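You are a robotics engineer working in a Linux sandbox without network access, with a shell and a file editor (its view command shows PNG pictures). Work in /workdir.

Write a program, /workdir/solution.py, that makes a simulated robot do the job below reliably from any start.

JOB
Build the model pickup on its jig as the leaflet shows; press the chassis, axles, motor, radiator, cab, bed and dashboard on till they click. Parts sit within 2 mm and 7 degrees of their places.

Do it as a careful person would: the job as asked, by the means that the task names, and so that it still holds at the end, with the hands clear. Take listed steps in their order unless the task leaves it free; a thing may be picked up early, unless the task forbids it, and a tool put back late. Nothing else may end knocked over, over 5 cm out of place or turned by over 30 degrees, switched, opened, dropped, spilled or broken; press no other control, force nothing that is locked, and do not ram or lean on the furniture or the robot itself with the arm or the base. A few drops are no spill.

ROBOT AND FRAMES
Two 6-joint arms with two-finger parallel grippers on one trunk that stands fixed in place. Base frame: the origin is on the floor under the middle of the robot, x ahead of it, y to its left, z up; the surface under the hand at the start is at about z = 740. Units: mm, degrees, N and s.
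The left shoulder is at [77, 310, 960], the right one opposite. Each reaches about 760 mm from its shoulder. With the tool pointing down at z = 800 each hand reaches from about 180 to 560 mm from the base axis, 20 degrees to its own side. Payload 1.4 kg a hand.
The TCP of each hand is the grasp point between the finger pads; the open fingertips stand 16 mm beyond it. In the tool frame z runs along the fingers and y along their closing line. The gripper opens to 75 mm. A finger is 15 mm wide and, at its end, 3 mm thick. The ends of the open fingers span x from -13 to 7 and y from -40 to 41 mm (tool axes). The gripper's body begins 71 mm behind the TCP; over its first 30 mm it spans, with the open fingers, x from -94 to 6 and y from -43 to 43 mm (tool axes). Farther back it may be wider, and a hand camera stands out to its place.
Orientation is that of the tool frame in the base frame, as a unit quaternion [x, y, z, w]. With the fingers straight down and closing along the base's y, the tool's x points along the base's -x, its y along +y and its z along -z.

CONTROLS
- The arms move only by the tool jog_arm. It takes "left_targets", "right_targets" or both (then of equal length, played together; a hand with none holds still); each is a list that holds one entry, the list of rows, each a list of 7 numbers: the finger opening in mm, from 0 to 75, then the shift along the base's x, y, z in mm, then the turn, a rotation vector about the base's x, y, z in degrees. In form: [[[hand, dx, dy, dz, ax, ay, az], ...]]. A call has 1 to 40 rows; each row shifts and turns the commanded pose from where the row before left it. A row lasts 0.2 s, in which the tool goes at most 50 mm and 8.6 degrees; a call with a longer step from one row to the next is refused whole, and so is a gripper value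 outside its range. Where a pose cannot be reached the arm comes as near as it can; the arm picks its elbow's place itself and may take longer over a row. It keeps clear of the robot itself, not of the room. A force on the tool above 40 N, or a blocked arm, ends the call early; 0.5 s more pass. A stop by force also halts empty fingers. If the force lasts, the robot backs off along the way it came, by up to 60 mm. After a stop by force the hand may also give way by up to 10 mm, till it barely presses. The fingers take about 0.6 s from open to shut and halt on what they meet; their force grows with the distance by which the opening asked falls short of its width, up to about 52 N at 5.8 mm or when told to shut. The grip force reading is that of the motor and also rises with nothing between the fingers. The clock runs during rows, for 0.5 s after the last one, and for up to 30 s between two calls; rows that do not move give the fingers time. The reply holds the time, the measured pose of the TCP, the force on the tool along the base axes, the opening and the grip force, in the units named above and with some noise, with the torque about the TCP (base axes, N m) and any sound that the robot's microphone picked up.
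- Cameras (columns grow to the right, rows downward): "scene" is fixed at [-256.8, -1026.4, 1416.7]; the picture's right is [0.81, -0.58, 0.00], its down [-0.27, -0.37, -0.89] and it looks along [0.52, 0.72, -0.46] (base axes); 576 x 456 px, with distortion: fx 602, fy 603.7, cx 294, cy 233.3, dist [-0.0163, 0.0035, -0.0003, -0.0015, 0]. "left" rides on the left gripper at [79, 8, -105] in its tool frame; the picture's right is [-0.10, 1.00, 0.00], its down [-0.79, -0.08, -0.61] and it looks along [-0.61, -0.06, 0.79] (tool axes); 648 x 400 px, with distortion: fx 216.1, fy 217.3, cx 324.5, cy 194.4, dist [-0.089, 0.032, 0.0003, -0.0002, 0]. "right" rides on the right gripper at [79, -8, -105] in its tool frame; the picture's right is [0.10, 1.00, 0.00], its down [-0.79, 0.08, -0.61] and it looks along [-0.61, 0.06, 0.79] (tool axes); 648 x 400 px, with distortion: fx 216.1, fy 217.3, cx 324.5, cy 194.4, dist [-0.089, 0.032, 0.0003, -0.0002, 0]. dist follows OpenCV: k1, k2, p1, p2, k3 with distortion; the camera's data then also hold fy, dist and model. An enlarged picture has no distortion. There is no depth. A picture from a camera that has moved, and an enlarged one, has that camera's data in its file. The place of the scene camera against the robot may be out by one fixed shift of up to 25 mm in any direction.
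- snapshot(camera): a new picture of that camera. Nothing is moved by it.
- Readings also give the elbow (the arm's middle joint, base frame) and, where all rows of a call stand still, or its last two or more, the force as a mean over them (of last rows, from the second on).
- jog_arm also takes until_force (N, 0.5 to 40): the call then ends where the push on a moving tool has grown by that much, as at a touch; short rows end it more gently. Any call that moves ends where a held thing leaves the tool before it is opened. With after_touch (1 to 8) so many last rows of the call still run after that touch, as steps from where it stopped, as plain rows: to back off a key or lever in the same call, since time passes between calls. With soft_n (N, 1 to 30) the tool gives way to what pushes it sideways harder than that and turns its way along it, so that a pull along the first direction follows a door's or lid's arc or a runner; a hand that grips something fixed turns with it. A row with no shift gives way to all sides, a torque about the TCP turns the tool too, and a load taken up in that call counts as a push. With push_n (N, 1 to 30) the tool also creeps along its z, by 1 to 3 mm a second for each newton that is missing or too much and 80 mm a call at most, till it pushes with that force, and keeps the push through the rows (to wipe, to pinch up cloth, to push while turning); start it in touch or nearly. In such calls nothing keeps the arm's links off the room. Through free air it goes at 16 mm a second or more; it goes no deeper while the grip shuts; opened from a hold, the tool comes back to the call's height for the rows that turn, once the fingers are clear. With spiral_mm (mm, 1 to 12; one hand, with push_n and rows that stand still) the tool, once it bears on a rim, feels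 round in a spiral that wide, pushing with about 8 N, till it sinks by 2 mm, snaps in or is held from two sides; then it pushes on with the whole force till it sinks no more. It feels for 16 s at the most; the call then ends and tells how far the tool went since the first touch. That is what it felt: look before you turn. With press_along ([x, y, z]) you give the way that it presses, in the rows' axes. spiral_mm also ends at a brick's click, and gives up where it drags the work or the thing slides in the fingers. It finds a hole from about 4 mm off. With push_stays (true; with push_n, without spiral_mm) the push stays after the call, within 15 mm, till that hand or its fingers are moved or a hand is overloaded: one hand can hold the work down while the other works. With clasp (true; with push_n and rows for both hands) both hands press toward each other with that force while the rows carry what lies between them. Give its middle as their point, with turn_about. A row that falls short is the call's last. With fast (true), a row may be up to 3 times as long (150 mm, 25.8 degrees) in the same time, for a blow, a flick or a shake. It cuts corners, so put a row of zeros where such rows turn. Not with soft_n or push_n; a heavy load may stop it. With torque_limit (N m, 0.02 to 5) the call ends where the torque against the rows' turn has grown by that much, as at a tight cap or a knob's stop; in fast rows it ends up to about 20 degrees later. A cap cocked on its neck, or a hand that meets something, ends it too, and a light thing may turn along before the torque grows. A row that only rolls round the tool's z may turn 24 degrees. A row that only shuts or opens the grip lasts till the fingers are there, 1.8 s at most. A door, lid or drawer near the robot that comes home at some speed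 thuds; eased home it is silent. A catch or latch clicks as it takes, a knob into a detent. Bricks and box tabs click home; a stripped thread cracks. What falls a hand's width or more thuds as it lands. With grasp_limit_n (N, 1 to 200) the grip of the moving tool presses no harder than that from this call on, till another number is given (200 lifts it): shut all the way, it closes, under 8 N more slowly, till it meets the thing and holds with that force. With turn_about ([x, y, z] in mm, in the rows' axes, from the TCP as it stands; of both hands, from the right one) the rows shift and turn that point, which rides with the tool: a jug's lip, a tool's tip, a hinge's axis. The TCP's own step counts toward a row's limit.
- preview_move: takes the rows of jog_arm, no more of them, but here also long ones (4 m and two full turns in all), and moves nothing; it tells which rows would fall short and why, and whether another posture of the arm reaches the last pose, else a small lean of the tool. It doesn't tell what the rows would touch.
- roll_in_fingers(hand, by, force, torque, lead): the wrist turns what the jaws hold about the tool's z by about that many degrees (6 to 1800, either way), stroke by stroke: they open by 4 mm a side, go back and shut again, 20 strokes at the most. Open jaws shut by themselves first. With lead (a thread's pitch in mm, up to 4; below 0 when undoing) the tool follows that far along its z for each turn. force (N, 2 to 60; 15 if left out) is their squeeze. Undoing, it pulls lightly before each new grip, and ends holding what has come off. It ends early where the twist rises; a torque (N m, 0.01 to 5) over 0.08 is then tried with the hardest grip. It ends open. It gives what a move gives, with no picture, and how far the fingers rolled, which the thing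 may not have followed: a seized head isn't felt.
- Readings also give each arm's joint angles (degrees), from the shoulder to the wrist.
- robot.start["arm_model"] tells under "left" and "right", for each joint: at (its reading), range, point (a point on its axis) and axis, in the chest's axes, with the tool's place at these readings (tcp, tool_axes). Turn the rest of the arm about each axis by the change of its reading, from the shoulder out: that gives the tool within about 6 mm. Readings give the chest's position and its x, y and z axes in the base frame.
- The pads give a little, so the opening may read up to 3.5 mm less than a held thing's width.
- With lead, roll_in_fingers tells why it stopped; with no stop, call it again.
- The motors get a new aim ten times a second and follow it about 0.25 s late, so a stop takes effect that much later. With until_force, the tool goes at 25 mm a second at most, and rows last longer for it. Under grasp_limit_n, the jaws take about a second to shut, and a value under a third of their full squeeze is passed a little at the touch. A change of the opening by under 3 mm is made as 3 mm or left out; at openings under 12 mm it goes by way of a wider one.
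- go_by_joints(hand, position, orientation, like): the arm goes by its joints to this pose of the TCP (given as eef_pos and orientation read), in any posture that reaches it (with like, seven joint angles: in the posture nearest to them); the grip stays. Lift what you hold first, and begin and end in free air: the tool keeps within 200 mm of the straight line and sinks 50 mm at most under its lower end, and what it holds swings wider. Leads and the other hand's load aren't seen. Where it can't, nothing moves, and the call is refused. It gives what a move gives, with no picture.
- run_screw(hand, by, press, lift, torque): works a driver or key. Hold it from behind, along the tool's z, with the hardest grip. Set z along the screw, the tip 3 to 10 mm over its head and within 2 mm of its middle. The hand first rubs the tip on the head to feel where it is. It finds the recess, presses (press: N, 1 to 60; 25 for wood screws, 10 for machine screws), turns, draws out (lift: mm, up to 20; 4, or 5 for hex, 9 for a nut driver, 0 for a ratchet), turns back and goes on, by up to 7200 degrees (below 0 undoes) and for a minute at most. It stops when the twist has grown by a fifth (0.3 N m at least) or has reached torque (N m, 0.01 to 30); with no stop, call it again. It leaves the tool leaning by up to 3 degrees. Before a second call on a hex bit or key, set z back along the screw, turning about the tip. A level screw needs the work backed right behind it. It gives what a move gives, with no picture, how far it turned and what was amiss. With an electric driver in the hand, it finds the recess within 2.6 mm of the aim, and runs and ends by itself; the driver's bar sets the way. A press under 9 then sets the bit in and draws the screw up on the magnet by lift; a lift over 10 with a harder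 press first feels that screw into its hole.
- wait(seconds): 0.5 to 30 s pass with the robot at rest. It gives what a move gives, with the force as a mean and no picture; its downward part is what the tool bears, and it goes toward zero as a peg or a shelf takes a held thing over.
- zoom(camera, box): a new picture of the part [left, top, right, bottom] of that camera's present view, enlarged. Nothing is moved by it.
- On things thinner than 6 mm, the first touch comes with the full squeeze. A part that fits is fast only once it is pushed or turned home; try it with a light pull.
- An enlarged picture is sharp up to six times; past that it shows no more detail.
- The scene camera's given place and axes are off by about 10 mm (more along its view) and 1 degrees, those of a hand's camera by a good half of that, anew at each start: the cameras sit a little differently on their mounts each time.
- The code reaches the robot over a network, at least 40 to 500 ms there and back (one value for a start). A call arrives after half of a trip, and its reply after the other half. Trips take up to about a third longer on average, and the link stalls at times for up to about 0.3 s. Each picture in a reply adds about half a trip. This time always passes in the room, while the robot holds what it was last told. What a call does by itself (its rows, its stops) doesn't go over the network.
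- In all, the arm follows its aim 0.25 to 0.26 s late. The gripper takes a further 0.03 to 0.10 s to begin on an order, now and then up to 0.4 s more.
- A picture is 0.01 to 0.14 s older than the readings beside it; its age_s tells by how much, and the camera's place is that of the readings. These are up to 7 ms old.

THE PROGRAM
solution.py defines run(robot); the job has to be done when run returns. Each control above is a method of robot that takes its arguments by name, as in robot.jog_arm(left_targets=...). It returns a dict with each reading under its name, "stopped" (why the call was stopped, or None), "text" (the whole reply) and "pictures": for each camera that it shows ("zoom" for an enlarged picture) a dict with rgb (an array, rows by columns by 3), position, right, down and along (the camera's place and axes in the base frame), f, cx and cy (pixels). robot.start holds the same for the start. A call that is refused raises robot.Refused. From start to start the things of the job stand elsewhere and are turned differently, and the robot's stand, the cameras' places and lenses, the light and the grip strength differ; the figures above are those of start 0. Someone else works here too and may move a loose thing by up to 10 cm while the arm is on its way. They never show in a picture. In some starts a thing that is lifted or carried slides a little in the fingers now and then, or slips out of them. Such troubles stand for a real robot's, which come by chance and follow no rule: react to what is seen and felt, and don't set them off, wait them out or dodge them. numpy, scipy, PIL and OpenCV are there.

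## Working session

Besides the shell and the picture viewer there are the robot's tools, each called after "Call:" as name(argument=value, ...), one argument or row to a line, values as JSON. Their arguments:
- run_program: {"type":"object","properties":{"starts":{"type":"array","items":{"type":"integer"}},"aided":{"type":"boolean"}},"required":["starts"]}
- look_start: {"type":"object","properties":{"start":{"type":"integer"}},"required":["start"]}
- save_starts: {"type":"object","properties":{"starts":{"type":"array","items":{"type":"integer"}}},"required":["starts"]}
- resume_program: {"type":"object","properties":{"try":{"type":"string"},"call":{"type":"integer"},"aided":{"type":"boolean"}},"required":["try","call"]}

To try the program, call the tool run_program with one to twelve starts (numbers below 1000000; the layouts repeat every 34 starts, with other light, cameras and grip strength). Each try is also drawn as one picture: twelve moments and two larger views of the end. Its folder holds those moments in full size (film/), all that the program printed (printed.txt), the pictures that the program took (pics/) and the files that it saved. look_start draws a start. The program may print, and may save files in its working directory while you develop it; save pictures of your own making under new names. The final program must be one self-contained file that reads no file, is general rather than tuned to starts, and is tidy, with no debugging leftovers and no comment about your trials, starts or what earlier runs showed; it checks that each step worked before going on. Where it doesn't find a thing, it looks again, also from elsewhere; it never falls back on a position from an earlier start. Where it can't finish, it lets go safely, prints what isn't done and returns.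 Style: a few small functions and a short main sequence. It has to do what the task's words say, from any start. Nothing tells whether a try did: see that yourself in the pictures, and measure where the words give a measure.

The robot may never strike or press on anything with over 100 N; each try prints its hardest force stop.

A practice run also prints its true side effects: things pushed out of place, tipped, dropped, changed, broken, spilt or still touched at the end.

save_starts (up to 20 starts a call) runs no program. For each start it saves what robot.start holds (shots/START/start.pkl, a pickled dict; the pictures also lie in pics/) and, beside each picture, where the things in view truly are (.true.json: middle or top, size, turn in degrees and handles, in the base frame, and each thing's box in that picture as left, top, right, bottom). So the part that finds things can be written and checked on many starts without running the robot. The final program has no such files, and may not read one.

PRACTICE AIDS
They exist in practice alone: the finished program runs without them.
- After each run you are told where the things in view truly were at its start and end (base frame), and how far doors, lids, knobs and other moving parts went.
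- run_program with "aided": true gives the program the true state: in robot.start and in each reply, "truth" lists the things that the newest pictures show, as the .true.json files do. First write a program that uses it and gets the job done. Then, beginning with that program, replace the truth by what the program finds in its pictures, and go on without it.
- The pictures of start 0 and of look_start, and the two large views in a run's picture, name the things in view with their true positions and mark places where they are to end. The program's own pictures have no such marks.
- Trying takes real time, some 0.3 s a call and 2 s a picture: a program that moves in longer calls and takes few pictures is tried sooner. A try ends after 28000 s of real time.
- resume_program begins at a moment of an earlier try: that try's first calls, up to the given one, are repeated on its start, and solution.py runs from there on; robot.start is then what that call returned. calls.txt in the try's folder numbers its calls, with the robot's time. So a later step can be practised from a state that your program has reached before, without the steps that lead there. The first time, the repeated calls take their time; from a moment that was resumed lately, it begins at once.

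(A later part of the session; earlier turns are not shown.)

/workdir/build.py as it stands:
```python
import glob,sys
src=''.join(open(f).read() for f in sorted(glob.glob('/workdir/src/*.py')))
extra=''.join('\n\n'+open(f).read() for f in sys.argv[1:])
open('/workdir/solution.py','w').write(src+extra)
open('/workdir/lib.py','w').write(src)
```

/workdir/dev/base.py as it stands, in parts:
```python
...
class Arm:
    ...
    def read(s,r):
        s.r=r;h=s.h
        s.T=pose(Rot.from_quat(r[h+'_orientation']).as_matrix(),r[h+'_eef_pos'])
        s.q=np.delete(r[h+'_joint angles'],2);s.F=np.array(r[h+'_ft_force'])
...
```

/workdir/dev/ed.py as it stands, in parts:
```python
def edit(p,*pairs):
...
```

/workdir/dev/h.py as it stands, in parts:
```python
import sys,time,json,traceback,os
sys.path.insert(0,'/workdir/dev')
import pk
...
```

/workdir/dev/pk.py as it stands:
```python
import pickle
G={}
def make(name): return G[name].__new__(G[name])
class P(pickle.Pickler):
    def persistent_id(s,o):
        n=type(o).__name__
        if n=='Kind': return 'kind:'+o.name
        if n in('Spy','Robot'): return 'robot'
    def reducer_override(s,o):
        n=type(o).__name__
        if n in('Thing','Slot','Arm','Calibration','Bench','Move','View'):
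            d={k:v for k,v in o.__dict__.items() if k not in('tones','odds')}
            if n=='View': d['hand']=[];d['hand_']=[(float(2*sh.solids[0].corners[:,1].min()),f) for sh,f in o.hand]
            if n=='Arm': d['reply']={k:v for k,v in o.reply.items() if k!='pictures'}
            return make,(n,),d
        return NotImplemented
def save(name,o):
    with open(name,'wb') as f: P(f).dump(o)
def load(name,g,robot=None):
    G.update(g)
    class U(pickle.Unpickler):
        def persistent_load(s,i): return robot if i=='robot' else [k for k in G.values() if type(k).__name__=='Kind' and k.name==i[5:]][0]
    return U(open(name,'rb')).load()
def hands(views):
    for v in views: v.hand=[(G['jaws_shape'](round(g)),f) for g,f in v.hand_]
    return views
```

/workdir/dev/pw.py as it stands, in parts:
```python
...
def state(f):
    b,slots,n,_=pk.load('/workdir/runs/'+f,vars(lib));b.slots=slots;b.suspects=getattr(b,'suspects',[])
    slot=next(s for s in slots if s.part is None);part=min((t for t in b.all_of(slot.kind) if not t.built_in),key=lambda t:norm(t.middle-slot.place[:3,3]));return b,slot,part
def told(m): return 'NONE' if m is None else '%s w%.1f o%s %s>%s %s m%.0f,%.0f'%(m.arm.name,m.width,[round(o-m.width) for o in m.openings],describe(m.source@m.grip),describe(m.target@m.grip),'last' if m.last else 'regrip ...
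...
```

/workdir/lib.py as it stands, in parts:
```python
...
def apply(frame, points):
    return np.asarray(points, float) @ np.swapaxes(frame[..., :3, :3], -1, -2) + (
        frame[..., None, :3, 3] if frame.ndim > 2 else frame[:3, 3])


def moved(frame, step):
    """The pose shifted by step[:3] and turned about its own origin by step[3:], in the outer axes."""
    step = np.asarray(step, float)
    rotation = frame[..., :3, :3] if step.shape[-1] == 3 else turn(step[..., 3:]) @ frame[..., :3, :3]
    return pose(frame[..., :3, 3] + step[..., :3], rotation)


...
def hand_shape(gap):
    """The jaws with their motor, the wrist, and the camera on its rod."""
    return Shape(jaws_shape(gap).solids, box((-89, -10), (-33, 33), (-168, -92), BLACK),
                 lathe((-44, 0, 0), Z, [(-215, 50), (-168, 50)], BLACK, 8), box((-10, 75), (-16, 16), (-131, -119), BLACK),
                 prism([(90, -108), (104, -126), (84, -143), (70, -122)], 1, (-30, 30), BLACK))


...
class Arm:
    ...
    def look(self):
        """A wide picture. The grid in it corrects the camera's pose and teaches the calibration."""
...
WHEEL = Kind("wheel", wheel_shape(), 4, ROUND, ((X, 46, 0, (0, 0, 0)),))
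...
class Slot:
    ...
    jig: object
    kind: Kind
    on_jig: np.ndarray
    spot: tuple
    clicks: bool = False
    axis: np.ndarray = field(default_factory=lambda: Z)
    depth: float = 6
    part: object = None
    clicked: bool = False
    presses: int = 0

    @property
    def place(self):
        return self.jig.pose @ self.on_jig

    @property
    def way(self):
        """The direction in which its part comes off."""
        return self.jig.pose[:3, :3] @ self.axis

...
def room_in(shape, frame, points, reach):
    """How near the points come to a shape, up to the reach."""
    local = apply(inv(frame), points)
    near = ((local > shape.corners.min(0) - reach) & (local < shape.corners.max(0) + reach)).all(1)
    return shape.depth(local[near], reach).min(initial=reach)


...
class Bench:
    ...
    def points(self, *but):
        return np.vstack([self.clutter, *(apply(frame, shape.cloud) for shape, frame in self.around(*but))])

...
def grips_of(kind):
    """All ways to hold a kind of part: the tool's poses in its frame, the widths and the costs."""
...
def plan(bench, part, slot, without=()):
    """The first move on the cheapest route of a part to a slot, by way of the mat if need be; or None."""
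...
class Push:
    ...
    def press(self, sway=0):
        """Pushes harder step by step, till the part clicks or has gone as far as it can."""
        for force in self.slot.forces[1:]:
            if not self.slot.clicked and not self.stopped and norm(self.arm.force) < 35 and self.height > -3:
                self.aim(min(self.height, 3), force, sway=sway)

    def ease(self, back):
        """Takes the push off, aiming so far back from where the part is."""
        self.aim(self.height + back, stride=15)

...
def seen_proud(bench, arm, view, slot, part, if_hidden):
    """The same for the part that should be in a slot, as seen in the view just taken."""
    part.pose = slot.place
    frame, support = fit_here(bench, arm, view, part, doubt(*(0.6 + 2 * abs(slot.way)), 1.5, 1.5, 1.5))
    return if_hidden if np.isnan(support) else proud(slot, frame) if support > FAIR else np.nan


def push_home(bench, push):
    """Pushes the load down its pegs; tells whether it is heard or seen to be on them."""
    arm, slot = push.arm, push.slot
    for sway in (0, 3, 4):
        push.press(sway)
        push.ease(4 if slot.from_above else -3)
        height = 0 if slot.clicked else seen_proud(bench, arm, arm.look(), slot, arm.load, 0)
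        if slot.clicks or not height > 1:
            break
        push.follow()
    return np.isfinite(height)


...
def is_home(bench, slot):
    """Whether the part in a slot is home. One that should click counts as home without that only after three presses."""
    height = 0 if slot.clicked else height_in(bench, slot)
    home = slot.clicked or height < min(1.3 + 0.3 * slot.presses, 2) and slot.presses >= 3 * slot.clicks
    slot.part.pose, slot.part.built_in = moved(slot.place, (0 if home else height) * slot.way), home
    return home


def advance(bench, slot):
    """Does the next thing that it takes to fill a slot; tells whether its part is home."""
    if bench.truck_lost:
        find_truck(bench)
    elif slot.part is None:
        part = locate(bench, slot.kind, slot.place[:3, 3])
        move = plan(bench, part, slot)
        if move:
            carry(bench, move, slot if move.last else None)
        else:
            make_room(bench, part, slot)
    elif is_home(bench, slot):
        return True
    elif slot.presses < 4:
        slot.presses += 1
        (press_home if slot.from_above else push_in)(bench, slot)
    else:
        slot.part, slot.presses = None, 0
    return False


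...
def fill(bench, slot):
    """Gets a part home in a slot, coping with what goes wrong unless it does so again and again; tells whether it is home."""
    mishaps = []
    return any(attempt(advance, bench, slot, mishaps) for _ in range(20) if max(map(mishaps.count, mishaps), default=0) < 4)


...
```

```bash
cd /workdir && cat src/11_planning.py
```

```text
# ---------------------------------------------------------------- planning grips

STAND_OFF, LIFT, REGRIP_COST = 35, 31, 12


def pad_area(shape, tool, width):
    """The smaller of the two areas in which the pads bear on a shape."""
    x, y, z = apply(inv(tool), shape.skin[:, :3]).T
    under = (z < 16) & (z > -13) & (x < 6) & (x > -7 + 0.86 * (z - 16))
    return min(shape.skin[under & (abs(side * y - width / 2) < 0.8), 6].sum() for side in (1, -1))


@lru_cache(None)
def grips_of(kind):
    """All ways to hold a kind of part: the tool's poses in its frame, the widths and the costs."""
    found = []
    for axis, width, cost, *places in kind.grips:
        frame, hand = pose(rotation=Rotation.align_vectors([axis], [Y])[0].as_matrix()), hand_shape(round(width + 2))
        for place, angle, flip in itertools.product(places, range(0, 360, 10), TWO_WAYS):
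            for depth in (17.5, 15, 12.5, 8, 3):
                tool = pose(place) @ frame @ spin(1, angle) @ flip @ pose((1, 0, -depth))
                if room_in(hand, tool, kind.shape.cloud, 1) < 0.3:
                    break
                area = pad_area(kind.shape, tool, width)
                found += [(tool, width, cost + 100 / area)] if area >= 20 else []
    return tuple(map(np.array, zip(*found)))


def lean_of(tools):
    return np.degrees(np.arccos(-tools[..., 2, 2].clip(-1, 1)))


def lean_cost(tools):
    return (lean_of(tools) / 35) ** 2 + (lean_of(tools) / 42) ** 6


@lru_cache(None)
def releases_of(kind):
    """The steady rests of a kind of part; for each of them and each grip, the tool's pose in which to let it go,
    and the cost. A hand that would lean far lets it go tipped or just above the mat, so that it falls into its rest."""
    rests, steadiness = map(np.array, zip(*[rest for k, rest in enumerate(kind.rests) if k == 0 or rest[1] > 13]))
    grips, steadiness = grips_of(kind)[0], steadiness[:, None].clip(10)
    tools, tilt = rests[:, None] @ grips, np.linspace(0, np.minimum(0.65 * steadiness, 28), 4)
    tools = pose(rotation=turn(tilt[..., None] * unit(np.cross(Z, tools[..., :3, 2])))) @ tools
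    part, hand = (apply(frames, shape.outline)[..., 2].min(-1) for frames, shape in ((tools @ inv(grips), kind.shape), (tools, hand_shape(40))))
    fall = np.maximum(part - hand + 1.5, 0)
    costs = np.where(fall < 7, (60 * fall + 4 * tilt) / steadiness + 20 * tools[..., 2, 1] ** 2, np.inf)
    best = (costs + lean_cost(tools)).argmin(0), *np.indices(costs.shape[1:])
    return rests, moved(tools, (fall - part)[..., None] * Z)[best], costs[best]


def poses_around(tools, way):
    """The tool's poses at a part, drawn back empty, and lifted with it."""
    return tools, tools @ pose(-STAND_OFF * Z), moved(tools, LIFT * way)


def stand_between(points, eye, spot):
    """Whether any of the points block the line of sight to a spot, well before it."""
    along = (points - eye) @ unit(spot - eye)
    return ((((points - eye) ** 2).sum(1) - along ** 2 < 9) & (along > 0) & (along < norm(spot - eye) - 25)).any()


class Stage:
    """For some poses of a part and all its grips: the tool's poses, and what they cost each arm."""

    def __init__(self, bench, kind, points, tools, costs=0, way=Z, care=1):
        self.arms, self.shape, self.points, self.tools, self.way, self.care = bench.arms, kind.shape, points, tools, way, care
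        self.grips, self.widths, _ = grips_of(kind)
        self.costs, self.openings = np.full((len(tools), len(self.arms), len(self.grips)), np.inf), {}
        costs = costs + care * lean_cost(tools)
        where, which = np.nonzero((lean_of(tools) < 72) & np.isfinite(costs))
        clear = room_below(hand_shape(40).outline, tools[where, which]) > 1.2
        where, which = where[clear], which[clear]
        for k, arm in enumerate(self.arms):
            margin = np.min([arm.margin(near) for near in poses_around(tools[where, which], way)], 0)
            self.costs[where, k, which] = np.where(margin > 2, costs[where, which] + 5 * np.exp(-margin.clip(0) / 5), np.inf)

    def check(self, where, arm, which):
        """Adds the cost of a lack of room or sight, and finds the opening that leaves most; tells whether that was news."""
        if (where, arm, which) in self.openings:
            return False
        tool, width, part = self.tools[where, which], self.widths[which], inv(self.grips[which])
        at, back, lifted = poses_around(tool, self.way)
        points = self.points[((self.points - apply(tool, (0, 0, -60))) ** 2).sum(1) < 170 ** 2]

        def room_on(hand, frame):
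            """The hand's room between the part and a pose beside it. The distance from the trunk is less sure."""
            frames = np.array([at, (at + frame) / 2, frame])
            return min(*(room_in(hand, frame, points, 6) for frame in frames), room_at_trunk(self.arms[arm], frames, hand).min() / 3)

        room = min(room_on(hand_shape(round(width)), lifted), room_in(self.shape, lifted @ part, points, 6))
        blind = stand_between(points, apply(lifted, self.arms[arm].calibration.mount[:3, 3]), apply(lifted @ part, self.shape.middle))
        opened, points = (-np.inf, 0), np.r_[points, apply(tool @ part, self.shape.cloud)]
        for opening in sorted({min(OPEN, round(width + 2 * slack)) for slack in (7, 4, 2.5, 1.5)}, reverse=True):
            if room > 0.5 and opened[0] < min(room, (opening - width) / 2):
                opened = max(opened, (min(room, room_on(hand_shape(opening), back)), opening))
        room = min(opened[0], room_below(hand_shape(max(opened[1], round(width))).outline, tool) + 1.5)
        self.costs[where, arm, which] += 8 * np.exp(-room / 1.5) + 4 * self.care * blind if room > 0.5 else np.inf
        self.openings[where, arm, which] = opened[1]
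        return True

    def check_all(self):
        for entry in np.argwhere(np.isfinite(self.costs)):
            self.check(*entry)


@dataclass
class Move:
    """A part is taken in one pose and left in another; the openings are those of the fingers there."""
    part: Thing
    arm: Arm
    grip: np.ndarray
    width: float
    source: np.ndarray
    target: np.ndarray
    openings: tuple
    way: np.ndarray
    last: bool


def cheapest_route(grip_costs, start, goal, leave=None, take=None):
    """The cost of the cheapest route, and its stops as (stage, pose, arm, grip)."""
    arrival = goal.costs.min(0) + grip_costs
    values, stations = [arrival], []
    for _ in range(3 if leave else 0):
        stations.append((take.costs + values[-1]).min((1, 2)) + REGRIP_COST)
        values.append(np.minimum(arrival, (leave.costs + stations[-1][:, None, None]).min(0) + grip_costs))
    totals = start.costs + values.pop()
    where, *how = np.unravel_index(totals.argmin(), totals.shape)
    route = [(start, where, *how)]
    while stations:
        onward, after = leave.costs[:, how[0], how[1]] + stations.pop(), values.pop()
        if onward.min() >= goal.costs[:, how[0], how[1]].min():
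            break
        where = onward.argmin()
        route.append((leave, where, *how))
        how = np.unravel_index((take.costs[where] + after).argmin(), after.shape)
        route.append((take, where, *how))
    return totals.min(), route + [(goal, goal.costs[:, how[0], how[1]].argmin(), *how)]


def checked_route(grip_costs, *stages):
    while True:
        cost, route = cheapest_route(grip_costs, *stages)
        if cost == np.inf or not any([stage.check(*entry) for stage, *entry in route]):
            return cost, route


def free_spots(bench, part, count=7):
    """Roomy spots on the mat within easy reach, away from the truck and from where a move has failed."""
    spots = np.array([(x, y, 0.0) for x in range(30, 331, 15) for y in range(-330, 331, 15)])
    room = np.minimum(cKDTree(bench.points(part)[:, :2]).query(spots[:, :2])[0], room_from(bench.model, spots) - 12) - part.kind.shape.radius
    ahead = apply(inv(bench.arms[0].calibration.base), spots)[:, 0]
    worth = np.minimum(room, 60) - 0.1 * abs(ahead - 370) - 100 * (room < 12)
    for move in bench.failed_moves:
        worth -= 100 * (not move.last) * (norm(spots - move.target[:3, 3], axis=1) < 60)
    found = []
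    while len(found) < 3 or len(found) < count and worth.max() > -70:
        found.append(spots[worth.argmax()])
        worth[norm(spots - found[-1], axis=1) < 100] = -np.inf
    return np.array(found)


def on_the_mat(bench, part, points):
    """The stages in which a part is left at free spots of the mat, and taken up there again."""
    kind, places = part.kind, spin(2, np.arange(0, 360, 30), free_spots(bench, part)[:, None]).reshape(-1, 1, 1, 4, 4)
    rests, tools, costs = releases_of(kind)
    leave, take = ((places @ some).reshape(-1, *tools.shape[1:]) for some in (tools, rests[:, None] @ grips_of(kind)[0]))
    others = np.vstack([points, *(apply(thing.pose, thing.kind.shape.cloud) for thing in bench.model)])
    taken = cKDTree(others[:, :2]).query(apply((places[:, 0] @ rests).reshape(-1, 4, 4), kind.shape.cloud[::9])[..., :2], distance_upper_bound=8)[0]
    costs = np.where(np.isfinite(taken).any(1)[:, None], np.inf, np.tile(costs, (len(places), 1)))
    return Stage(bench, kind, points, leave, costs), Stage(bench, kind, points, take)


def grip_costs_now(bench, kind):
    """What each grip costs each arm; those like one that failed cost more."""
    grips, _, costs = grips_of(kind)
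    costs = np.tile(costs, (len(bench.arms), 1))
    for move in bench.failed_moves:
        if move.part.kind is kind:
            apart = np.min([norm(step_to(alike @ move.grip, grips), axis=1) for alike in kind.turns], 0) / 25
            costs += np.outer([6 if arm is move.arm else 2 for arm in bench.arms], np.exp(-apart ** 2))
    return costs


def way_up(bench, part):
    """The way in which a loose part is lifted: straight up, unless it hangs on an axle or lies under something."""
    shape, points, base = part.kind.shape, bench.points(part), bench.arms[0].calibration.base

    def room(way):
        frames = moved(part.pose, np.r_[[LIFT / 2 * way], LIFT * way + np.outer((0, 15, 30, 50), Z)])
        return min(*(room_in(shape, frame, points, 5) for frame in frames), *room_at_shelf(shape, inv(base) @ frames[1:])) + 4 * way[2]

    ways = [slot.way for slot in bench.slots if slot.kind is part.kind and norm(part.pose[:3, 3] - slot.place[:3, 3]) < 18]
    return ways[0] if ways else max([Z, *(spin(2, range(0, 360, 30))[:, None] @ spin(1, (40, 72)))[..., :3, 2].reshape(-1, 3)], key=room)


def first_move(bench, part, route, last):
    (start, first, arm, which), (stage, second, _, _) = route[:2]
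    grip = start.grips[which]
    return Move(part, bench.arms[arm], grip, start.widths[which], start.tools[first, which] @ inv(grip), stage.tools[second, which] @ inv(grip),
                (start.openings[first, arm, which], stage.openings[second, arm, which]), start.way, last)


def plan(bench, part, slot, without=()):
    """The first move on the cheapest route of a part to a slot, by way of the mat if need be; or None."""
    kind, points = part.kind, bench.points(part, *without)
    grips, grip_costs = kind.turns[:, None] @ grips_of(kind)[0], grip_costs_now(bench, kind)
    start = Stage(bench, kind, points, part.pose @ grips, way=way_up(bench, part))
    goal = Stage(bench, kind, points, slot.place @ grips, way=slot.way, care=2 + slot.clicks)
    cost, route = checked_route(grip_costs, start, goal)
    if cost > REGRIP_COST + 5:
        start.check_all(), goal.check_all()
        cost, route = checked_route(grip_costs, start, goal, *on_the_mat(bench, part, points))
    return first_move(bench, part, route, len(route) == 2) if cost < np.inf else None


def plan_aside(bench, part):
    """A move of a part to a free spot of the mat, or None."""
    kind, points = part.kind, bench.points(part)
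    start = Stage(bench, kind, points, part.pose @ kind.turns[:, None] @ grips_of(kind)[0], way=way_up(bench, part))
    start.check_all()
    cost, route = checked_route(grip_costs_now(bench, kind), start, on_the_mat(bench, part, points)[0])
    return first_move(bench, part, route, False) if cost < np.inf else None


def plan_push_in(bench, slot):
    """A move that takes hold of the part in a slot, and leaves it there."""
    part, kind = slot.part, slot.kind
    stage = Stage(bench, kind, bench.points(part), part.pose @ kind.turns[:, None] @ grips_of(kind)[0], way=slot.way)
    cost, route = checked_route(grip_costs_now(bench, kind), stage, stage)
    if cost == np.inf:
        raise Mishap("the fingers find no way to take it")
    return first_move(bench, part, route, True)


def plan_put_back(bench, move):
    """The tool's pose in which to leave a part after a move has failed: held as it was found, at a roomy spot on the mat."""
    arm, hand, points = move.arm, hand_shape(move.openings[0]), bench.points(move.part)
    lying = moved(move.source, -np.r_[move.source[:2, 3], apply(move.source, move.part.kind.shape.outline)[:, 2].min()])
    spots = np.r_[free_spots(bench, move.part), [move.source[:3, 3] * (1, 1, 0)]]
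    frames = (spin(2, np.arange(0, 360, 30), spots[:, None]) @ lying).reshape(-1, 4, 4)

    def room(frame):
        tools = np.array(poses_around(frame @ move.grip, Z))
        return min(room_in(move.part.kind.shape, frame, points, 15), *room_at_trunk(arm, tools, hand), *arm.margin(tools),
                   *(room_in(hand, tool, points, 15) for tool in tools[:2]))

    return max(frames, key=room) @ move.grip


def plan_press(bench, slot):
    """An arm, and the pose in which its shut fingertips touch the part in a slot."""
    yaw, lean = np.array(list(itertools.product(range(-165, 181, 15), range(-30, 41, 10)))).T
    tools, hand, points = tool_down((0, 0, 0), yaw, lean), hand_shape(0), bench.points()
    tips = apply(tools, hand.corners[hand.corners[:, 2] > 15])
    reach = ((tips - tips.mean(1, keepdims=True)) @ slot.way).min(1, keepdims=True)
    tools = moved(tools, apply(slot.place, slot.spot) - tips.mean(1) - reach * slot.way)
    margins = np.array([np.minimum(arm.margin(tools), arm.margin(moved(tools, 25 * slot.way))) for arm in bench.arms])
    costs = np.where(margins > 2, 5 * np.exp(-margins.clip(0) / 5) + (lean / 20) ** 2, np.inf)
    for k in np.flatnonzero(np.isfinite(costs).any(0)):
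        room = min(room_in(hand, moved(tools[k], height * slot.way), points, 5) for height in (5, 15, 25))
        costs[:, k] += 8 * np.exp(-room / 1.5) if room > 1 else np.inf
    if costs.min() == np.inf:
        raise Mishap("no finger gets at it")
    arm, k = np.unravel_index(costs.argmin(), costs.shape)
    return bench.arms[arm], tools[k]


def strokes_for(bench, part, points):
    """The strokes by which a part can slide on the mat, those first that take it farthest from the trunk and from other things."""
    shape, strokes = part.kind.shape, 50 * spin(2, range(0, 360, 20))[:, :3, 0]
    rooms = np.array([[room_in(shape, frame, points, 30) for frame in moved(part.pose, np.outer(range(6), stroke) / 4)] for stroke in strokes])
    ahead, now = (apply(inv(bench.arms[0].calibration.base), part.middle + way)[..., 0].clip(0, 270) for way in (strokes, 0))
    free = (rooms.min(1) > min(rooms[0, 0], 3) - 0.5) & (ahead >= now) & on_mat(part.middle + strokes, -15)
    free &= room_below(shape.outline, moved(part.pose, strokes)) > -2
    return strokes[free][np.argsort(-(ahead + rooms[:, -1] / 2)[free])]


def plan_nudge(bench, part):
    """An arm, the pose of its shut fingertips behind a part, and the stroke that pushes the part into the open."""
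    hand, points, cloud = hand_shape(0), bench.points(part), apply(part.pose, part.kind.shape.cloud)
    tools = tool_down((0, 0, 0), *np.array(list(itertools.product(range(-165, 181, 15), range(0, 41, 10), (-40, -20, 0, 20, 40)))).T)
    tools = moved(tools, part.middle * (1, 1, 0) - apply(tools, [(0, 0, 16)])[:, 0])
    tools = moved(tools, np.outer(3 + part.heights[0] - apply(tools, hand.outline)[..., 2].min(1), Z))
    fingers = apply(tools, hand.edges[::2, :3])
    for stroke in strokes_for(bench, part, points):
        way = unit(stroke)
        in_line = abs((cloud - part.middle) @ np.cross(Z, way)) < 15
        front = np.where(fingers[..., 2] < part.heights[1] + 2, fingers @ way, -np.inf).max(1)
        behind = moved(tools, np.outer((cloud[in_line] @ way).min() - 4 - front, way))
        stops = np.array([behind @ pose(-STAND_OFF * Z), behind @ pose(-STAND_OFF / 2 * Z), behind, moved(behind, stroke / 2), moved(behind, stroke)])
        margins = np.array([np.minimum(arm.margin(stops).min(0), room_at_trunk(arm, behind, hand)) for arm in bench.arms])
        costs = np.where(margins > 2, 8 * np.exp(-margins.clip(0) / 5) + lean_cost(behind), np.inf)
        for k, which in np.argwhere(costs < np.inf)[np.argsort(costs[costs < np.inf])]:
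            if bench.room_on_way(bench.arms[k], bench.arms[k].joints(stops[:, which]), points, [(hand, pose())]) > 2 \
                    and min(room_in(hand, stop, cloud, 3) for stop in stops[:3, which]) > 2:
                return bench.arms[k], behind[which], stroke
    raise Mishap("the fingers find no way to take it")
```

```bash
cd /workdir && export OMP_NUM_THREADS=1 OPENBLAS_NUM_THREADS=1; (python dev/wh.py 051_start70 051_start82 > /tmp/a.txt 2>&1 &  python dev/wh.py 051_start83 051_start84 > /tmp/b.txt 2>&1; wait); cat /tmp/a.txt /tmp/b.txt | grep -E "start|[0-9]\.[0-9]" | cut -c1-100
```

```text
051_start70
  7 motor t931           0.4 0.4        | 0.2 0.2        |                |               
  8 radiator t1035       0.3 0.3        |                |                |               
  9 cab t1198                           |                |                | 0.1           
  10 seat t1273                         |                | 0.4 0.7 0.6    | 0.2 -0.0 0.2  
  11 seat t1491                         |                | 0.2 0.3        | 0.3 0.3       
  12 dashboard t1620                    |                |                | 0.2           
  13 windshield t1716                   | -0.2           |                |               
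  14 bed t1774                          |                | -0.0           | 0.1           
  15 tank t1858                         |                | 0.6 0.5        | 1.7 1.9       
  16 roll t1924                         |                | 1.0 0.9 0.9    | 1.0 0.9 0.9   
  17 bumper t2387        0.4 0.2        |                |                |               
  18 bumper t2605        1.4            | 0.0            | 0.3 0.5 0.6    | 1.6 1.7       
  6 wheel t3770          1.4            | 0.0            | 0.5            |               
051_start82
  7 motor t760           0.2            | 0.0            |                |               
  8 radiator t816        0.1            |                |                |               
  9 cab t1030                           |                | 0.2            | 0.3           
  10 seat t1088                         |                | 0.8            | 0.5 0.7       
  11 seat t1186                         |                | 0.6 0.7        | 0.5 0.4       
  12 dashboard t1335                    |                |                | -0.0          
  13 windshield t1683    0.2            | 0.0 0.3        |                |               
  14 bed t1796                          |                | 0.1 0.2        |               
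  15 tank t1914                         |                | 0.2 0.3        | 0.7 0.7       
  16 roll t1977                         |                | -0.0 0.1       | 0.9 0.8       
  17 bumper t2032        0.0 0.2        |                |                |               
  18 bumper t2104                       | 0.0            | -0.0 -0.0 0.1  | 0.8 2.4 3.0   
  6 wheel t2463                         | 0.2            | 0.1 1.0 1.1    | 2.0 0.8 0.9   
  5 wheel t2700                         |                | 1.2            | 0.8           
  18 bumper t2700                       | 0.2            | 0.9 0.9 1.4    | 0.4 0.5 0.5   
  5 wheel t3069                         | 0.2            | 1.3 1.0 4.1    | 0.8 0.3 0.1   
051_start83
  7 motor t714           0.1            | 0.1            |                |               
  8 radiator t781        0.1 0.1 0.1    |                |                |               
  9 cab t1213                           |                | 0.1            | -0.1          
  10 seat t1280                         |                | 0.2 0.2        | 0.1 0.1       
  11 seat t1335                         | 0.1 0.1        | 0.2 0.2        | 0.0 -0.0      
  12 dashboard t1473     -0.1           | -0.1           |                | -0.1          
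  13 windshield t1587    0.0            | 0.2            |                |               
  15 tank t1790                         |                | 0.8 0.8        | 1.5 1.4       
  16 roll t1843                         |                | 0.8 0.8        | 1.2 1.3       
  17 bumper t1966        -0.0 0.4       |                |                |               
  18 bumper t2125                       | 0.0 0.1        | 0.8 0.8 0.9    | 1.5 1.5 1.2   
  3 wheel t2407          0.9            |                |                |               
  5 wheel t2466          0.0            | 0.1            | 0.9 0.9        | 1.3 1.0 1.3   
  5 wheel t2620          0.0            | 0.1            | 1.1 0.9 0.9    | 1.2 1.0 1.2   
  5 wheel t2760          0.2            | 0.0 -0.0       | 1.2 0.9 1.2    | 1.2 0.9 1.0   
051_start84
  7 motor t779           0.1            | 0.1            |                |               
  8 radiator t841        0.1            |                |                |               
  9 cab t975                            |                | -0.0           | 0.0           
  10 seat t1034                         |                | 0.1 -0.1       | 0.2 0.2       
  11 seat t1097                         | -0.0 -0.0      | 0.2 0.1        | 0.2 0.1       
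  13 windshield t1331                   |                | -0.1           | -0.9          
  14 bed t1507                          |                |                | -0.2          
  15 tank t1570                         |                | 0.5 0.7        | 2.8 2.6       
  16 roll t1671                         |                | 0.7 0.7        | 2.6 2.6       
  17 bumper t1723        -0.1 1.4       |                |                |               
  18 bumper t1858                       |                | 0.8 0.7 1.0    | 2.5 2.4 2.5   
  3 wheel t2189          0.9            |                |                |               
  5 wheel t2252                         |                | 0.8            |               
  6 wheel t2325                         |                | -0.0 0.3 0.3   | -0.1 0.0      
```

```bash
cd /workdir && sed -n '34,62p' runs/051_start84/log.txt | cut -c1-220; grep -h "plan bed.*last" runs/04[4-9]*/log.txt runs/051*/log.txt | awk '{print $4}' | sort | uniq -c; sed -n '236,268p' runs/051_start83/log.txt | cut -c1-200
```

```text
      straight let_go across 3.7 along -6.5 (plain 2.9 -2.8)
  inspect 11 radiator True q0.66 [105.3  16.9   7.2] up0.02  [ 0.2  0.5  0.4 -0.3  0.2  0.3] 2 views 11s 
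STEP 0 chassis call 266 clock 323 real 282
  inspect 12 chassis True q0.81 [13.5 25.5  8.4] up1.00  [ 0.   0.1  0.8  0.2 -0.1  0. ] 2 views 8s 
  plan chassis right w7.6 o[14, 8] 83/10>0/10 regrip [ 31.4 -75. ] m28,50 11.6s
    fit 13 grasp q0.63 [-0.6 -0.1 -0.1 -0.3  0.1  0.2] 
    creep grasp 1 [0.1 0.2 0.8] True
    creep grasp 1 [-0.3  0.5 -0.3] True
    creep grasp 2 [-0.1  0.3 -0.2] True
    fit 14 see_load q0.62 [-0.4 -0.2 -0.2  0.   0.1 -0.3] 
      straight pick across 2.9 along -5.9 (plain 1.7 -5.6)
    picked 290 gap 7.0 held [ 0.4  0.3 -1.  -0.1 -0.1  0.2]
      straight travel across 5.3 along -6.7 (plain 5.5 -6.8)
    fit 15 see_load q0.77 [ 0.5 -0.2 -1.8 -2.5 -3.4 -0.1] 
      straight set_down across 0.8 along 0.5 (plain 2.7 -0.4)
    creep set_down 3 [0.8 1.4 1.1] True
      straight set_down across 0.2 along -0.5 (plain 1.1 -3.9)
      straight let_go across 1.5 along -4.3 (plain 1.5 -2.0)
  MISHAP 302 the hand has met something ['carry', 'set_down', 'travel']
    likeliest 4 q0.76 (76,-118,8) up1.00 | q0.74 (76,-118,8) up1.00 | q0.75 (76,-118,2) up-1.00 | q0.74 (76,-118,2) up-1.00
  inspect 16 chassis True q0.76 [  76.4 -118.2    8.2] up1.00  [-0.2  0.   0.2 -0.  -0.1  0.4] 4 views 14s 
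  plan chassis left w43.6 o[14, 14] -37/0>-90/0 last m29,28 0.5s
    fit 17 grasp q0.70 [ 0.  -0.2 -0.2  0.1  0.3 -0. ] 
    creep grasp 1 [ 0.7 -0.9  1.2] True
    creep grasp 1 [-0.7  0.5 -0.8] True
    creep grasp 2 [-0.1 -0.3  0.8] True
    fit 18 see_load q0.69 [ 0.3  0.4 -0.2  0.  -0.2 -0.2] 
      straight pick across 1.2 along -2.7 (plain 1.5 0.5)
    picked 333 gap 43.2 held [-0.2  0.5  0.3 -0.1 -0.3  0.2]
      3 w2.9
     18 w56.0
  plan radiator left w9.1 o[14, 8] -90/1>0/0 last m47,29 0.5s
    fit 79 grasp q0.55 [-0.4 -0.3 -0.1  0.1  0.7 -2.2] 
    creep grasp 2 [0.8 0.1 2.2] True
    creep grasp 1 [ 0.1  1.1 -1. ] True
    creep grasp 4 [-0.7 -0.3 -0.3] True
    fit 80 see_load q0.55 [-0.3  0.1 -0.  -0.2  0.2 -1.4] 
      straight pick across 1.8 along -4.1 (plain 3.1 -4.1)
    picked 909 gap 9.0 held [ 0.  -0.2 -1.9  0.2 -0.3  1.5]
    fit 81 see_load q0.50 [-0.7 -0.2  1.4 -0.2 -0.7 -0.2] 
    fit 82 see_truck q0.69 [ 0.1  0.1  0.   0.  -0.   0.1] at slot [-0.1  0.1] 
    creep enter 1 [-0.7  0.6 -1. ] True
    creep enter 3 [-0.5 -0.2  0.5] True
    push push_on 924 F0:6.0/2(0.3,-0.8) F7:6.5/9(0.3,-0.2) F7:6.5/9(0.1,-0.1) F7:6.3/10(0.3,0.0) F0:6.0/-1(-0.4,0.1) eased 6.0
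      straight enter across 1.8 along -3.2 (plain 1.7 -5.4)
    fit 83 see_load q0.51 [-0.4 -0.1  0.8 -0.2 -0.  -0.2] 
    fit 84 see_truck q0.72 [ 0.  -0.   0.   0.  -0.   0.1] at slot [-0.1 -0. ] 
    creep enter 3 [-0.5  0.3 -0.1] True
    creep enter 1 [-0.3  0.4  0.9] True
    push push_on 939 F0:6.8/1(-0.2,0.2) F7:7.2/9(-0.3,0.4) F7:7.2/9(-0.3,0.2) F7:7.1/10(0.0,0.5) F0:7.8/1(-1.7,0.7) eased 7.8
      straight enter across 0.7 along -5.5 (plain 4.5 -6.9)
    fit 85 see_load q0.49 [-1.3 -0.2  2.9  0.1 -0.4 -0.1] 
    fit 86 see_truck q0.69 [ 0.  -0.1  0.   0.  -0.   0.1] at slot [-0.1 -0.1] 
    fit 87 see_load q0.55 [-0.   0.6  1.1 -0.1 -0.3  0.1] 
      straight set_down across 0.9 along 0.3 (plain 3.0 -1.5)
    creep set_down 3 [0.4 0.1 4.2] False
      944 travel rows 19 dt 6.4 aim [ 56.9  28.7 104.4  46.2  89.7 -34.4] lead [ 0.4   0.36 -0.11  0.01 -0.03 -0.27] off [1.8 1.3 1.6] F [0.1 0.9 1.4]
      952 set_down rows 8 dt 2.4 aim [ 57.4  33.  106.7  39.8  89.7 -34.5] lead [ 0.42  0.31 -0.14  0.17 -0.22 -0.08] off [2.8 1.3 1.3] F [ 0.9 -0.1  2.6]
      953 creep rows 3 dt 1.2 aim [ 57.5  33.5 107.   39.   89.5 -34.4] lead [ 0.51  0.85  0.21 -0.6  -0.3   0.17] off [4.  1.1 5.7] F [ 0.3 -0.8  4.8]
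      954 creep rows 6 dt 1.9 aim [ 57.5  33.9 107.2  38.6  89.5 -34.2] lead [ 0.55  1.19  0.37 -1.14 -0.33  0.3 ] off [4.2 1.4 8.4] F [ 1.2 -1.3  5.8]
      955 creep rows 6 dt 1.8 aim [ 57.5  34.2 107.4  38.   89.4 -34.1] lead [ 0.47  1.44  0.59 -1.66 -0.59  0.31] off [ 4.6  1.4 10.8] F [ 0.1 -1.   7.6]
      straight set_down across 0.1 along -2.0 (plain 5.0 -12.8)
      straight let_go across 2.9 along -17.2 (plain 4.5 -3.8)
  MISHAP 958 it has slid in the fingers ['carry', 'mount']
```

```bash
cd /workdir && export OMP_NUM_THREADS=1 OPENBLAS_NUM_THREADS=1; cat > /tmp/e.py <<'E'
import sys;sys.path.insert(0,'/workdir/dev')
from ed import edit
edit('/workdir/src/07_kinds.py',("""    clicked: bool = False
    presses: int = 0
""","""    clicked: bool = False
    seen_proud: bool = False
    presses: int = 0
"""))
edit('/workdir/src/12_handling.py',
("""        push.press(sway)
        push.ease(4 if slot.from_above else -3)
        height = 0 if slot.clicked else seen_proud(bench, arm, arm.look(), slot, arm.load, 0)
""","""        push.press(sway)
        felt = push.height
        push.ease(4 if slot.clicks else 1 if slot.from_above else -3)
        height = 0 if slot.clicked else seen_proud(bench, arm, arm.look(), slot, arm.load, 0) if felt < slot.depth - 2 else np.nan
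"""),
("""    slot.part.pose, slot.part.built_in = moved(slot.place, (0 if home else height) * slot.way), home
""","""    slot.part.pose, slot.part.built_in, slot.seen_proud = moved(slot.place, (0 if home else height) * slot.way), home, not home
"""),
("""    elif is_home(bench, slot):
        return True
    elif slot.presses < 4:
        slot.presses += 1
        (press_home if slot.from_above else push_in)(bench, slot)
    else:
        slot.part, slot.presses = None, 0
""","""    elif not slot.seen_proud:
        return is_home(bench, slot)
    elif slot.presses < 4:
        slot.seen_proud, slot.presses = False, slot.presses + 1
        (press_home if slot.from_above else push_in)(bench, slot)
    else:
        slot.part, slot.seen_proud, slot.presses = None, False, 0
"""),
("for _ in range(20) if max","for _ in range(25) if max"))
edit('/workdir/src/11_planning.py',
("""        self.grips, self.widths, _ = grips_of(kind)
        self.costs, self.openings =""","""        self.grips, self.widths, _ = grips_of(kind)
        self.wheels = np.vstack([points[:0], *(apply(wheel.pose, WHEEL.shape.cloud) for wheel in bench.truck if wheel.kind is WHEEL)])
        self.costs, self.openings ="""),
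("""        self.costs[where, arm, which] += 8 * np.exp(-room / 1.5) + 4 * self.care * blind if room > 0.5 else np.inf
""","""        at_wheels = room_in(hand_shape(max(opened[1], round(width))), tool, self.wheels, 8)
        self.costs[where, arm, which] += 8 * np.exp(-room / 1.5) + 16 * np.exp(-at_wheels / 2) + 4 * self.care * blind if room > 0.5 else np.inf
"""),
('''        """Adds the cost of a lack of room or sight, and finds the opening that leaves most; tells whether that was news."""''',
'''        """Adds the cost of a lack of room or sight, and finds the opening that leaves most; tells whether that was news.
        Room counts more beside the wheels, since a touch shifts them along their axles."""'''))
E
python /tmp/e.py; cp lib.py /tmp/lib_old.py; python build.py dev/h.py
cat > /tmp/p.py <<'E'
import sys,glob,re;sys.path[:0]=['/workdir','/workdir/dev']
from pw import *
for r in sys.argv[1:]:
    log=open('/workdir/runs/%s/log.txt'%r).read()
    for k in(14,17,18):
        n=int(re.search(r'STEP %d .* call (\d+)'%k,log).group(1));b,slot,part=state('%s/s%04d.pkl'%(r,n)) if k<18 or 'start70' not in r else (None,0,0)
        if b is None: continue
        t=time.time();m=plan(b,part,slot);w=np.vstack([apply(x.pose,WHEEL.shape.cloud) for x in b.truck if x.kind is WHEEL])
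        print(r,k,told(m),'wheels %.1f'%room_in(hand_shape(m.openings[1]),m.target@m.grip,w,8),'%.0fs'%(time.time()-t),'| was',re.search(r'STEP %d .*?plan \w+ (.*?) m\d'%k,log,re.S).group(1))
E
(python /tmp/p.py 051_start69 051_start70 051_start77 > /tmp/a.txt 2>&1 & python /tmp/p.py 051_start82 051_start83 051_start84 > /tmp/b.txt 2>&1; wait); cat /tmp/a.txt /tmp/b.txt
```

```text
051_start69 14 right w56.0 o[14, 3] -50/21>90/20 last m16,34 wheels 1.7 4s | was right w56.0 o[14, 3] -50/20>90/20 last
051_start69 17 left w11.6 o[14, 3] 0/10>0/10 last m45,30 wheels 8.0 2s | was left w11.6 o[14, 3] 0/10>0/10 last
051_start69 18 left w11.6 o[14, 14] -57/17>-60/10 regrip [ 29.7 -75.2] m12,37 wheels 8.0 9s | was left w11.6 o[14, 14] -56/18>-60/10 regrip [ 29.7 -75.2]
Traceback (most recent call last):
  File "/tmp/p.py", line 6, in <module>
    n=int(re.search(r'STEP %d .* call (\d+)'%k,log).group(1));b,slot,part=state('%s/s%04d.pkl'%(r,n)) if k<18 or 'start70' not in r else (None,0,0)
                                                                          ~~~~~^^^^^^^^^^^^^^^^^^^^^^
  File "/workdir/dev/pw.py", line 9, in state
    slot=next(s for s in slots if s.part is None);part=min((t for t in b.all_of(slot.kind) if not t.built_in),key=lambda t:norm(t.middle-slot.place[:3,3]));return b,slot,part
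                                                       ~~~^^^^^^^^^^^^^^^^^^^^^^^^^^^^^^^^^^^^^^^^^^^^^^^^^^^^^^^^^^^^^^^^^^^^^^^^^^^^^^^^^^^^^^^^^^^^^^^^^
ValueError: min() iterable argument is empty
051_start82 14 right w2.9 o[8, 14] 98/0>0/0 last m31,27 wheels 8.0 4s | was right w2.9 o[8, 14] 98/0>0/0 last
051_start82 17 left w11.6 o[14, 3] 5/1>0/0 last m50,39 wheels 7.8 2s | was left w11.6 o[14, 3] 6/0>0/0 last
051_start82 18 left w66.0 o[9, 9] 26/21>90/20 regrip [ 75.  195.4] m38,26 wheels 8.0 10s | was left w66.0 o[9, 9] 27/20>90/20 regrip [ 75.  195.4]
051_start83 14 right w56.0 o[14, 3] -32/2>90/0 last m52,30 wheels 1.6 3s | was right w56.0 o[14, 3] 56/6>90/0 last
051_start83 17 left w14.7 o[14, 14] -8/20>-90/20 regrip [ 74.6 195. ] m44,49 wheels 8.0 10s | was left w14.7 o[14, 14] -8/20>-90/20 regrip [ 74.6 195. ]
051_start83 18 left w11.6 o[14, 14] 55/25>-90/30 regrip [  89.6 -195. ] m64,53 wheels 8.0 11s | was left w11.6 o[14, 14] 55/24>-90/30 regrip [  89.6 -195. ]
051_start84 14 right w56.0 o[14, 3] -7/1>90/0 last m22,30 wheels 1.6 2s | was right w56.0 o[14, 3] -7/0>90/0 last
051_start84 17 left w66.0 o[8, 9] 17/21>-90/20 regrip [ 75.  194.6] m39,47 wheels 8.0 10s | was left w66.0 o[8, 9] 17/21>-90/20 regrip [ 75.  194.6]
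051_start84 18 left w14.7 o[14, 14] -9/10>0/10 regrip [ 75.  195.4] m37,50 wheels 8.0 11s | was left w14.7 o[14, 14] -9/10>-90/10 regrip [74.6 15. ]Traceback (most recent call last):
  File "/tmp/e.py", line 3, in <module>
    edit('/workdir/src/07_kinds.py',("""    clicked: bool = False
    ~~~~^^^^^^^^^^^^^^^^^^^^^^^^^^^^^^^^^^^^^^^^^^^^^^^^^^^^^^^^^
        presses: int = 0
        ^^^^^^^^^^^^^^^^
    ...<2 lines>...
        presses: int = 0
        ^^^^^^^^^^^^^^^^
    """))
    ^^^^^
  File "/workdir/dev/ed.py", line 2, in edit
    p='/workdir/'+p;s=open(p).read()
                      ~~~~^^^
FileNotFoundError: [Errno 2] No such file or directory: '/workdir//workdir/src/07_kinds.py'
```

```bash
cd /workdir && export OMP_NUM_THREADS=1 OPENBLAS_NUM_THREADS=1; sed -i "s#'/workdir/src/#'src/#" /tmp/e.py; python /tmp/e.py; python build.py dev/h.py; sed -i 's/for k in(14,17,18)/for k in(14,)/' /tmp/p.py
(python /tmp/p.py 051_start69 051_start70 051_start77 > /tmp/a.txt 2>&1 & python /tmp/p.py 051_start82 051_start83 051_start84 > /tmp/b.txt 2>&1; wait); cat /tmp/a.txt /tmp/b.txt; sed -n '/^STEP 17/,/^STEP 18/p' runs/051_start84/log.txt | tail -16 | cut -c1-200
```

```text
051_start69 14 right w56.0 o[14, 3] -50/21>90/20 last m16,33 wheels 2.0 4s | was right w56.0 o[14, 3] -50/20>90/20 last
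Traceback (most recent call last):
  File "/tmp/p.py", line 6, in <module>
    n=int(re.search(r'STEP %d .* call (\d+)'%k,log).group(1));b,slot,part=state('%s/s%04d.pkl'%(r,n)) if k<18 or 'start70' not in r else (None,0,0)
                                                                          ~~~~~^^^^^^^^^^^^^^^^^^^^^^
  File "/workdir/dev/pw.py", line 9, in state
    slot=next(s for s in slots if s.part is None);part=min((t for t in b.all_of(slot.kind) if not t.built_in),key=lambda t:norm(t.middle-slot.place[:3,3]));return b,slot,part
                                                       ~~~^^^^^^^^^^^^^^^^^^^^^^^^^^^^^^^^^^^^^^^^^^^^^^^^^^^^^^^^^^^^^^^^^^^^^^^^^^^^^^^^^^^^^^^^^^^^^^^^^
ValueError: min() iterable argument is empty
051_start82 14 right w2.9 o[8, 14] 98/0>0/0 last m31,27 wheels 8.0 4s | was right w2.9 o[8, 14] 98/0>0/0 last
051_start83 14 right w2.9 o[8, 14] -122/2>0/0 last m21,31 wheels 8.0 4s | was right w56.0 o[14, 3] 56/6>90/0 last
051_start84 14 right w2.9 o[8, 14] -97/1>0/0 last m24,31 wheels 8.0 3s | was right w56.0 o[14, 3] -7/0>90/0 last
      1458 creep rows 3 dt 1.2 aim [24.2 39.  86.7 54.4 89.5 27.2] lead [ 0.14 -0.25  0.66 -0.09 -0.37  0.03] off [3.6 0.6 0.6] F [ 0.2 -0.2  0.7]
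      1460 creep rows 5 dt 1.8 aim [24.2 40.2 88.2 51.6 89.2 26.9] lead [ 0.13 -0.45  1.15 -0.52 -0.34  0.06] off [4.1 0.2 1.2] F [ 0.3 -0.3  0. ]
      1461 creep rows 6 dt 1.8 aim [24.2 40.  88.5 51.3 89.3 26.9] lead [ 0.05 -0.31  0.49  0.   -0.37  0.02] off [ 2.6  0.4 -0.5] F [-0.3  0.2  0.2]
      1462 creep rows 6 dt 1.8 aim [24.1 40.1 88.2 51.6 89.3 26.9] lead [-0.07 -0.26  0.73 -0.06 -0.37  0.03] off [ 3.4 -0.8  0.7] F [ 0.8 -0.5  0.5]
      1463 creep rows 6 dt 1.9 aim [23.9 40.1 88.3 51.6 89.3 26.9] lead [-0.04 -0.24  0.76  0.03 -0.12  0.07] off [ 3.7 -1.5  0.9] F [ 0.7 -0.3  0.8]
      1464 creep rows 6 dt 1.8 aim [23.9 40.1 88.3 51.7 89.4 26.9] lead [-0.   -0.08  0.25  0.33  0.02  0.15] off [ 2.4 -1.   0.1] F [ 1.5 -0.8  0.1]
      1465 creep rows 6 dt 1.8 aim [23.9 40.2 88.  51.9 89.6 27. ] lead [-0.14 -0.17  0.86 -0.16 -0.08  0.06] off [ 3.4 -2.2  1.9] F [-0.5  0.4  0.8]
      1466 creep rows 6 dt 1.8 aim [23.8 40.2 88.3 51.7 89.6 27. ] lead [-0.14 -0.15  0.7   0.02 -0.08  0.13] off [ 3.3 -2.1  1.3] F [-0.2  0.4  1.5]
    push push_home 1470 F0:4.6/1(-0.5,0.5) F5:1.1/4(-0.3,0.6) F10:1.1/12(-0.1,0.8) F0:1.6/-1(-0.8,0.9) eased 1.6
    fit 166 push_home q0.67 [-0.3  0.2  1.2  0.4  0.5  0.1] 
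    push push_home 1474 F10:0.5/12(0.2,0.1) F0:0.2/-0(-0.5,-0.0) eased 0.2
    fit 167 push_home q0.67 [-0.3  0.2  0.5  0.3  0.4  0.2] 
      straight let_go across 2.3 along -4.5 (plain 0.6 -6.6)
    fit 168 see_truck q0.62 [ 0.4  0.1  0.   0.  -0.   0.4] at slot [-0.5  0.1] 
    fit 169 height_in q0.72 [-0.2  0.1  0.6 -1.5  0.2 -0.2] 
STEP 18 bumper call 1481 clock 1858 real 1316
```

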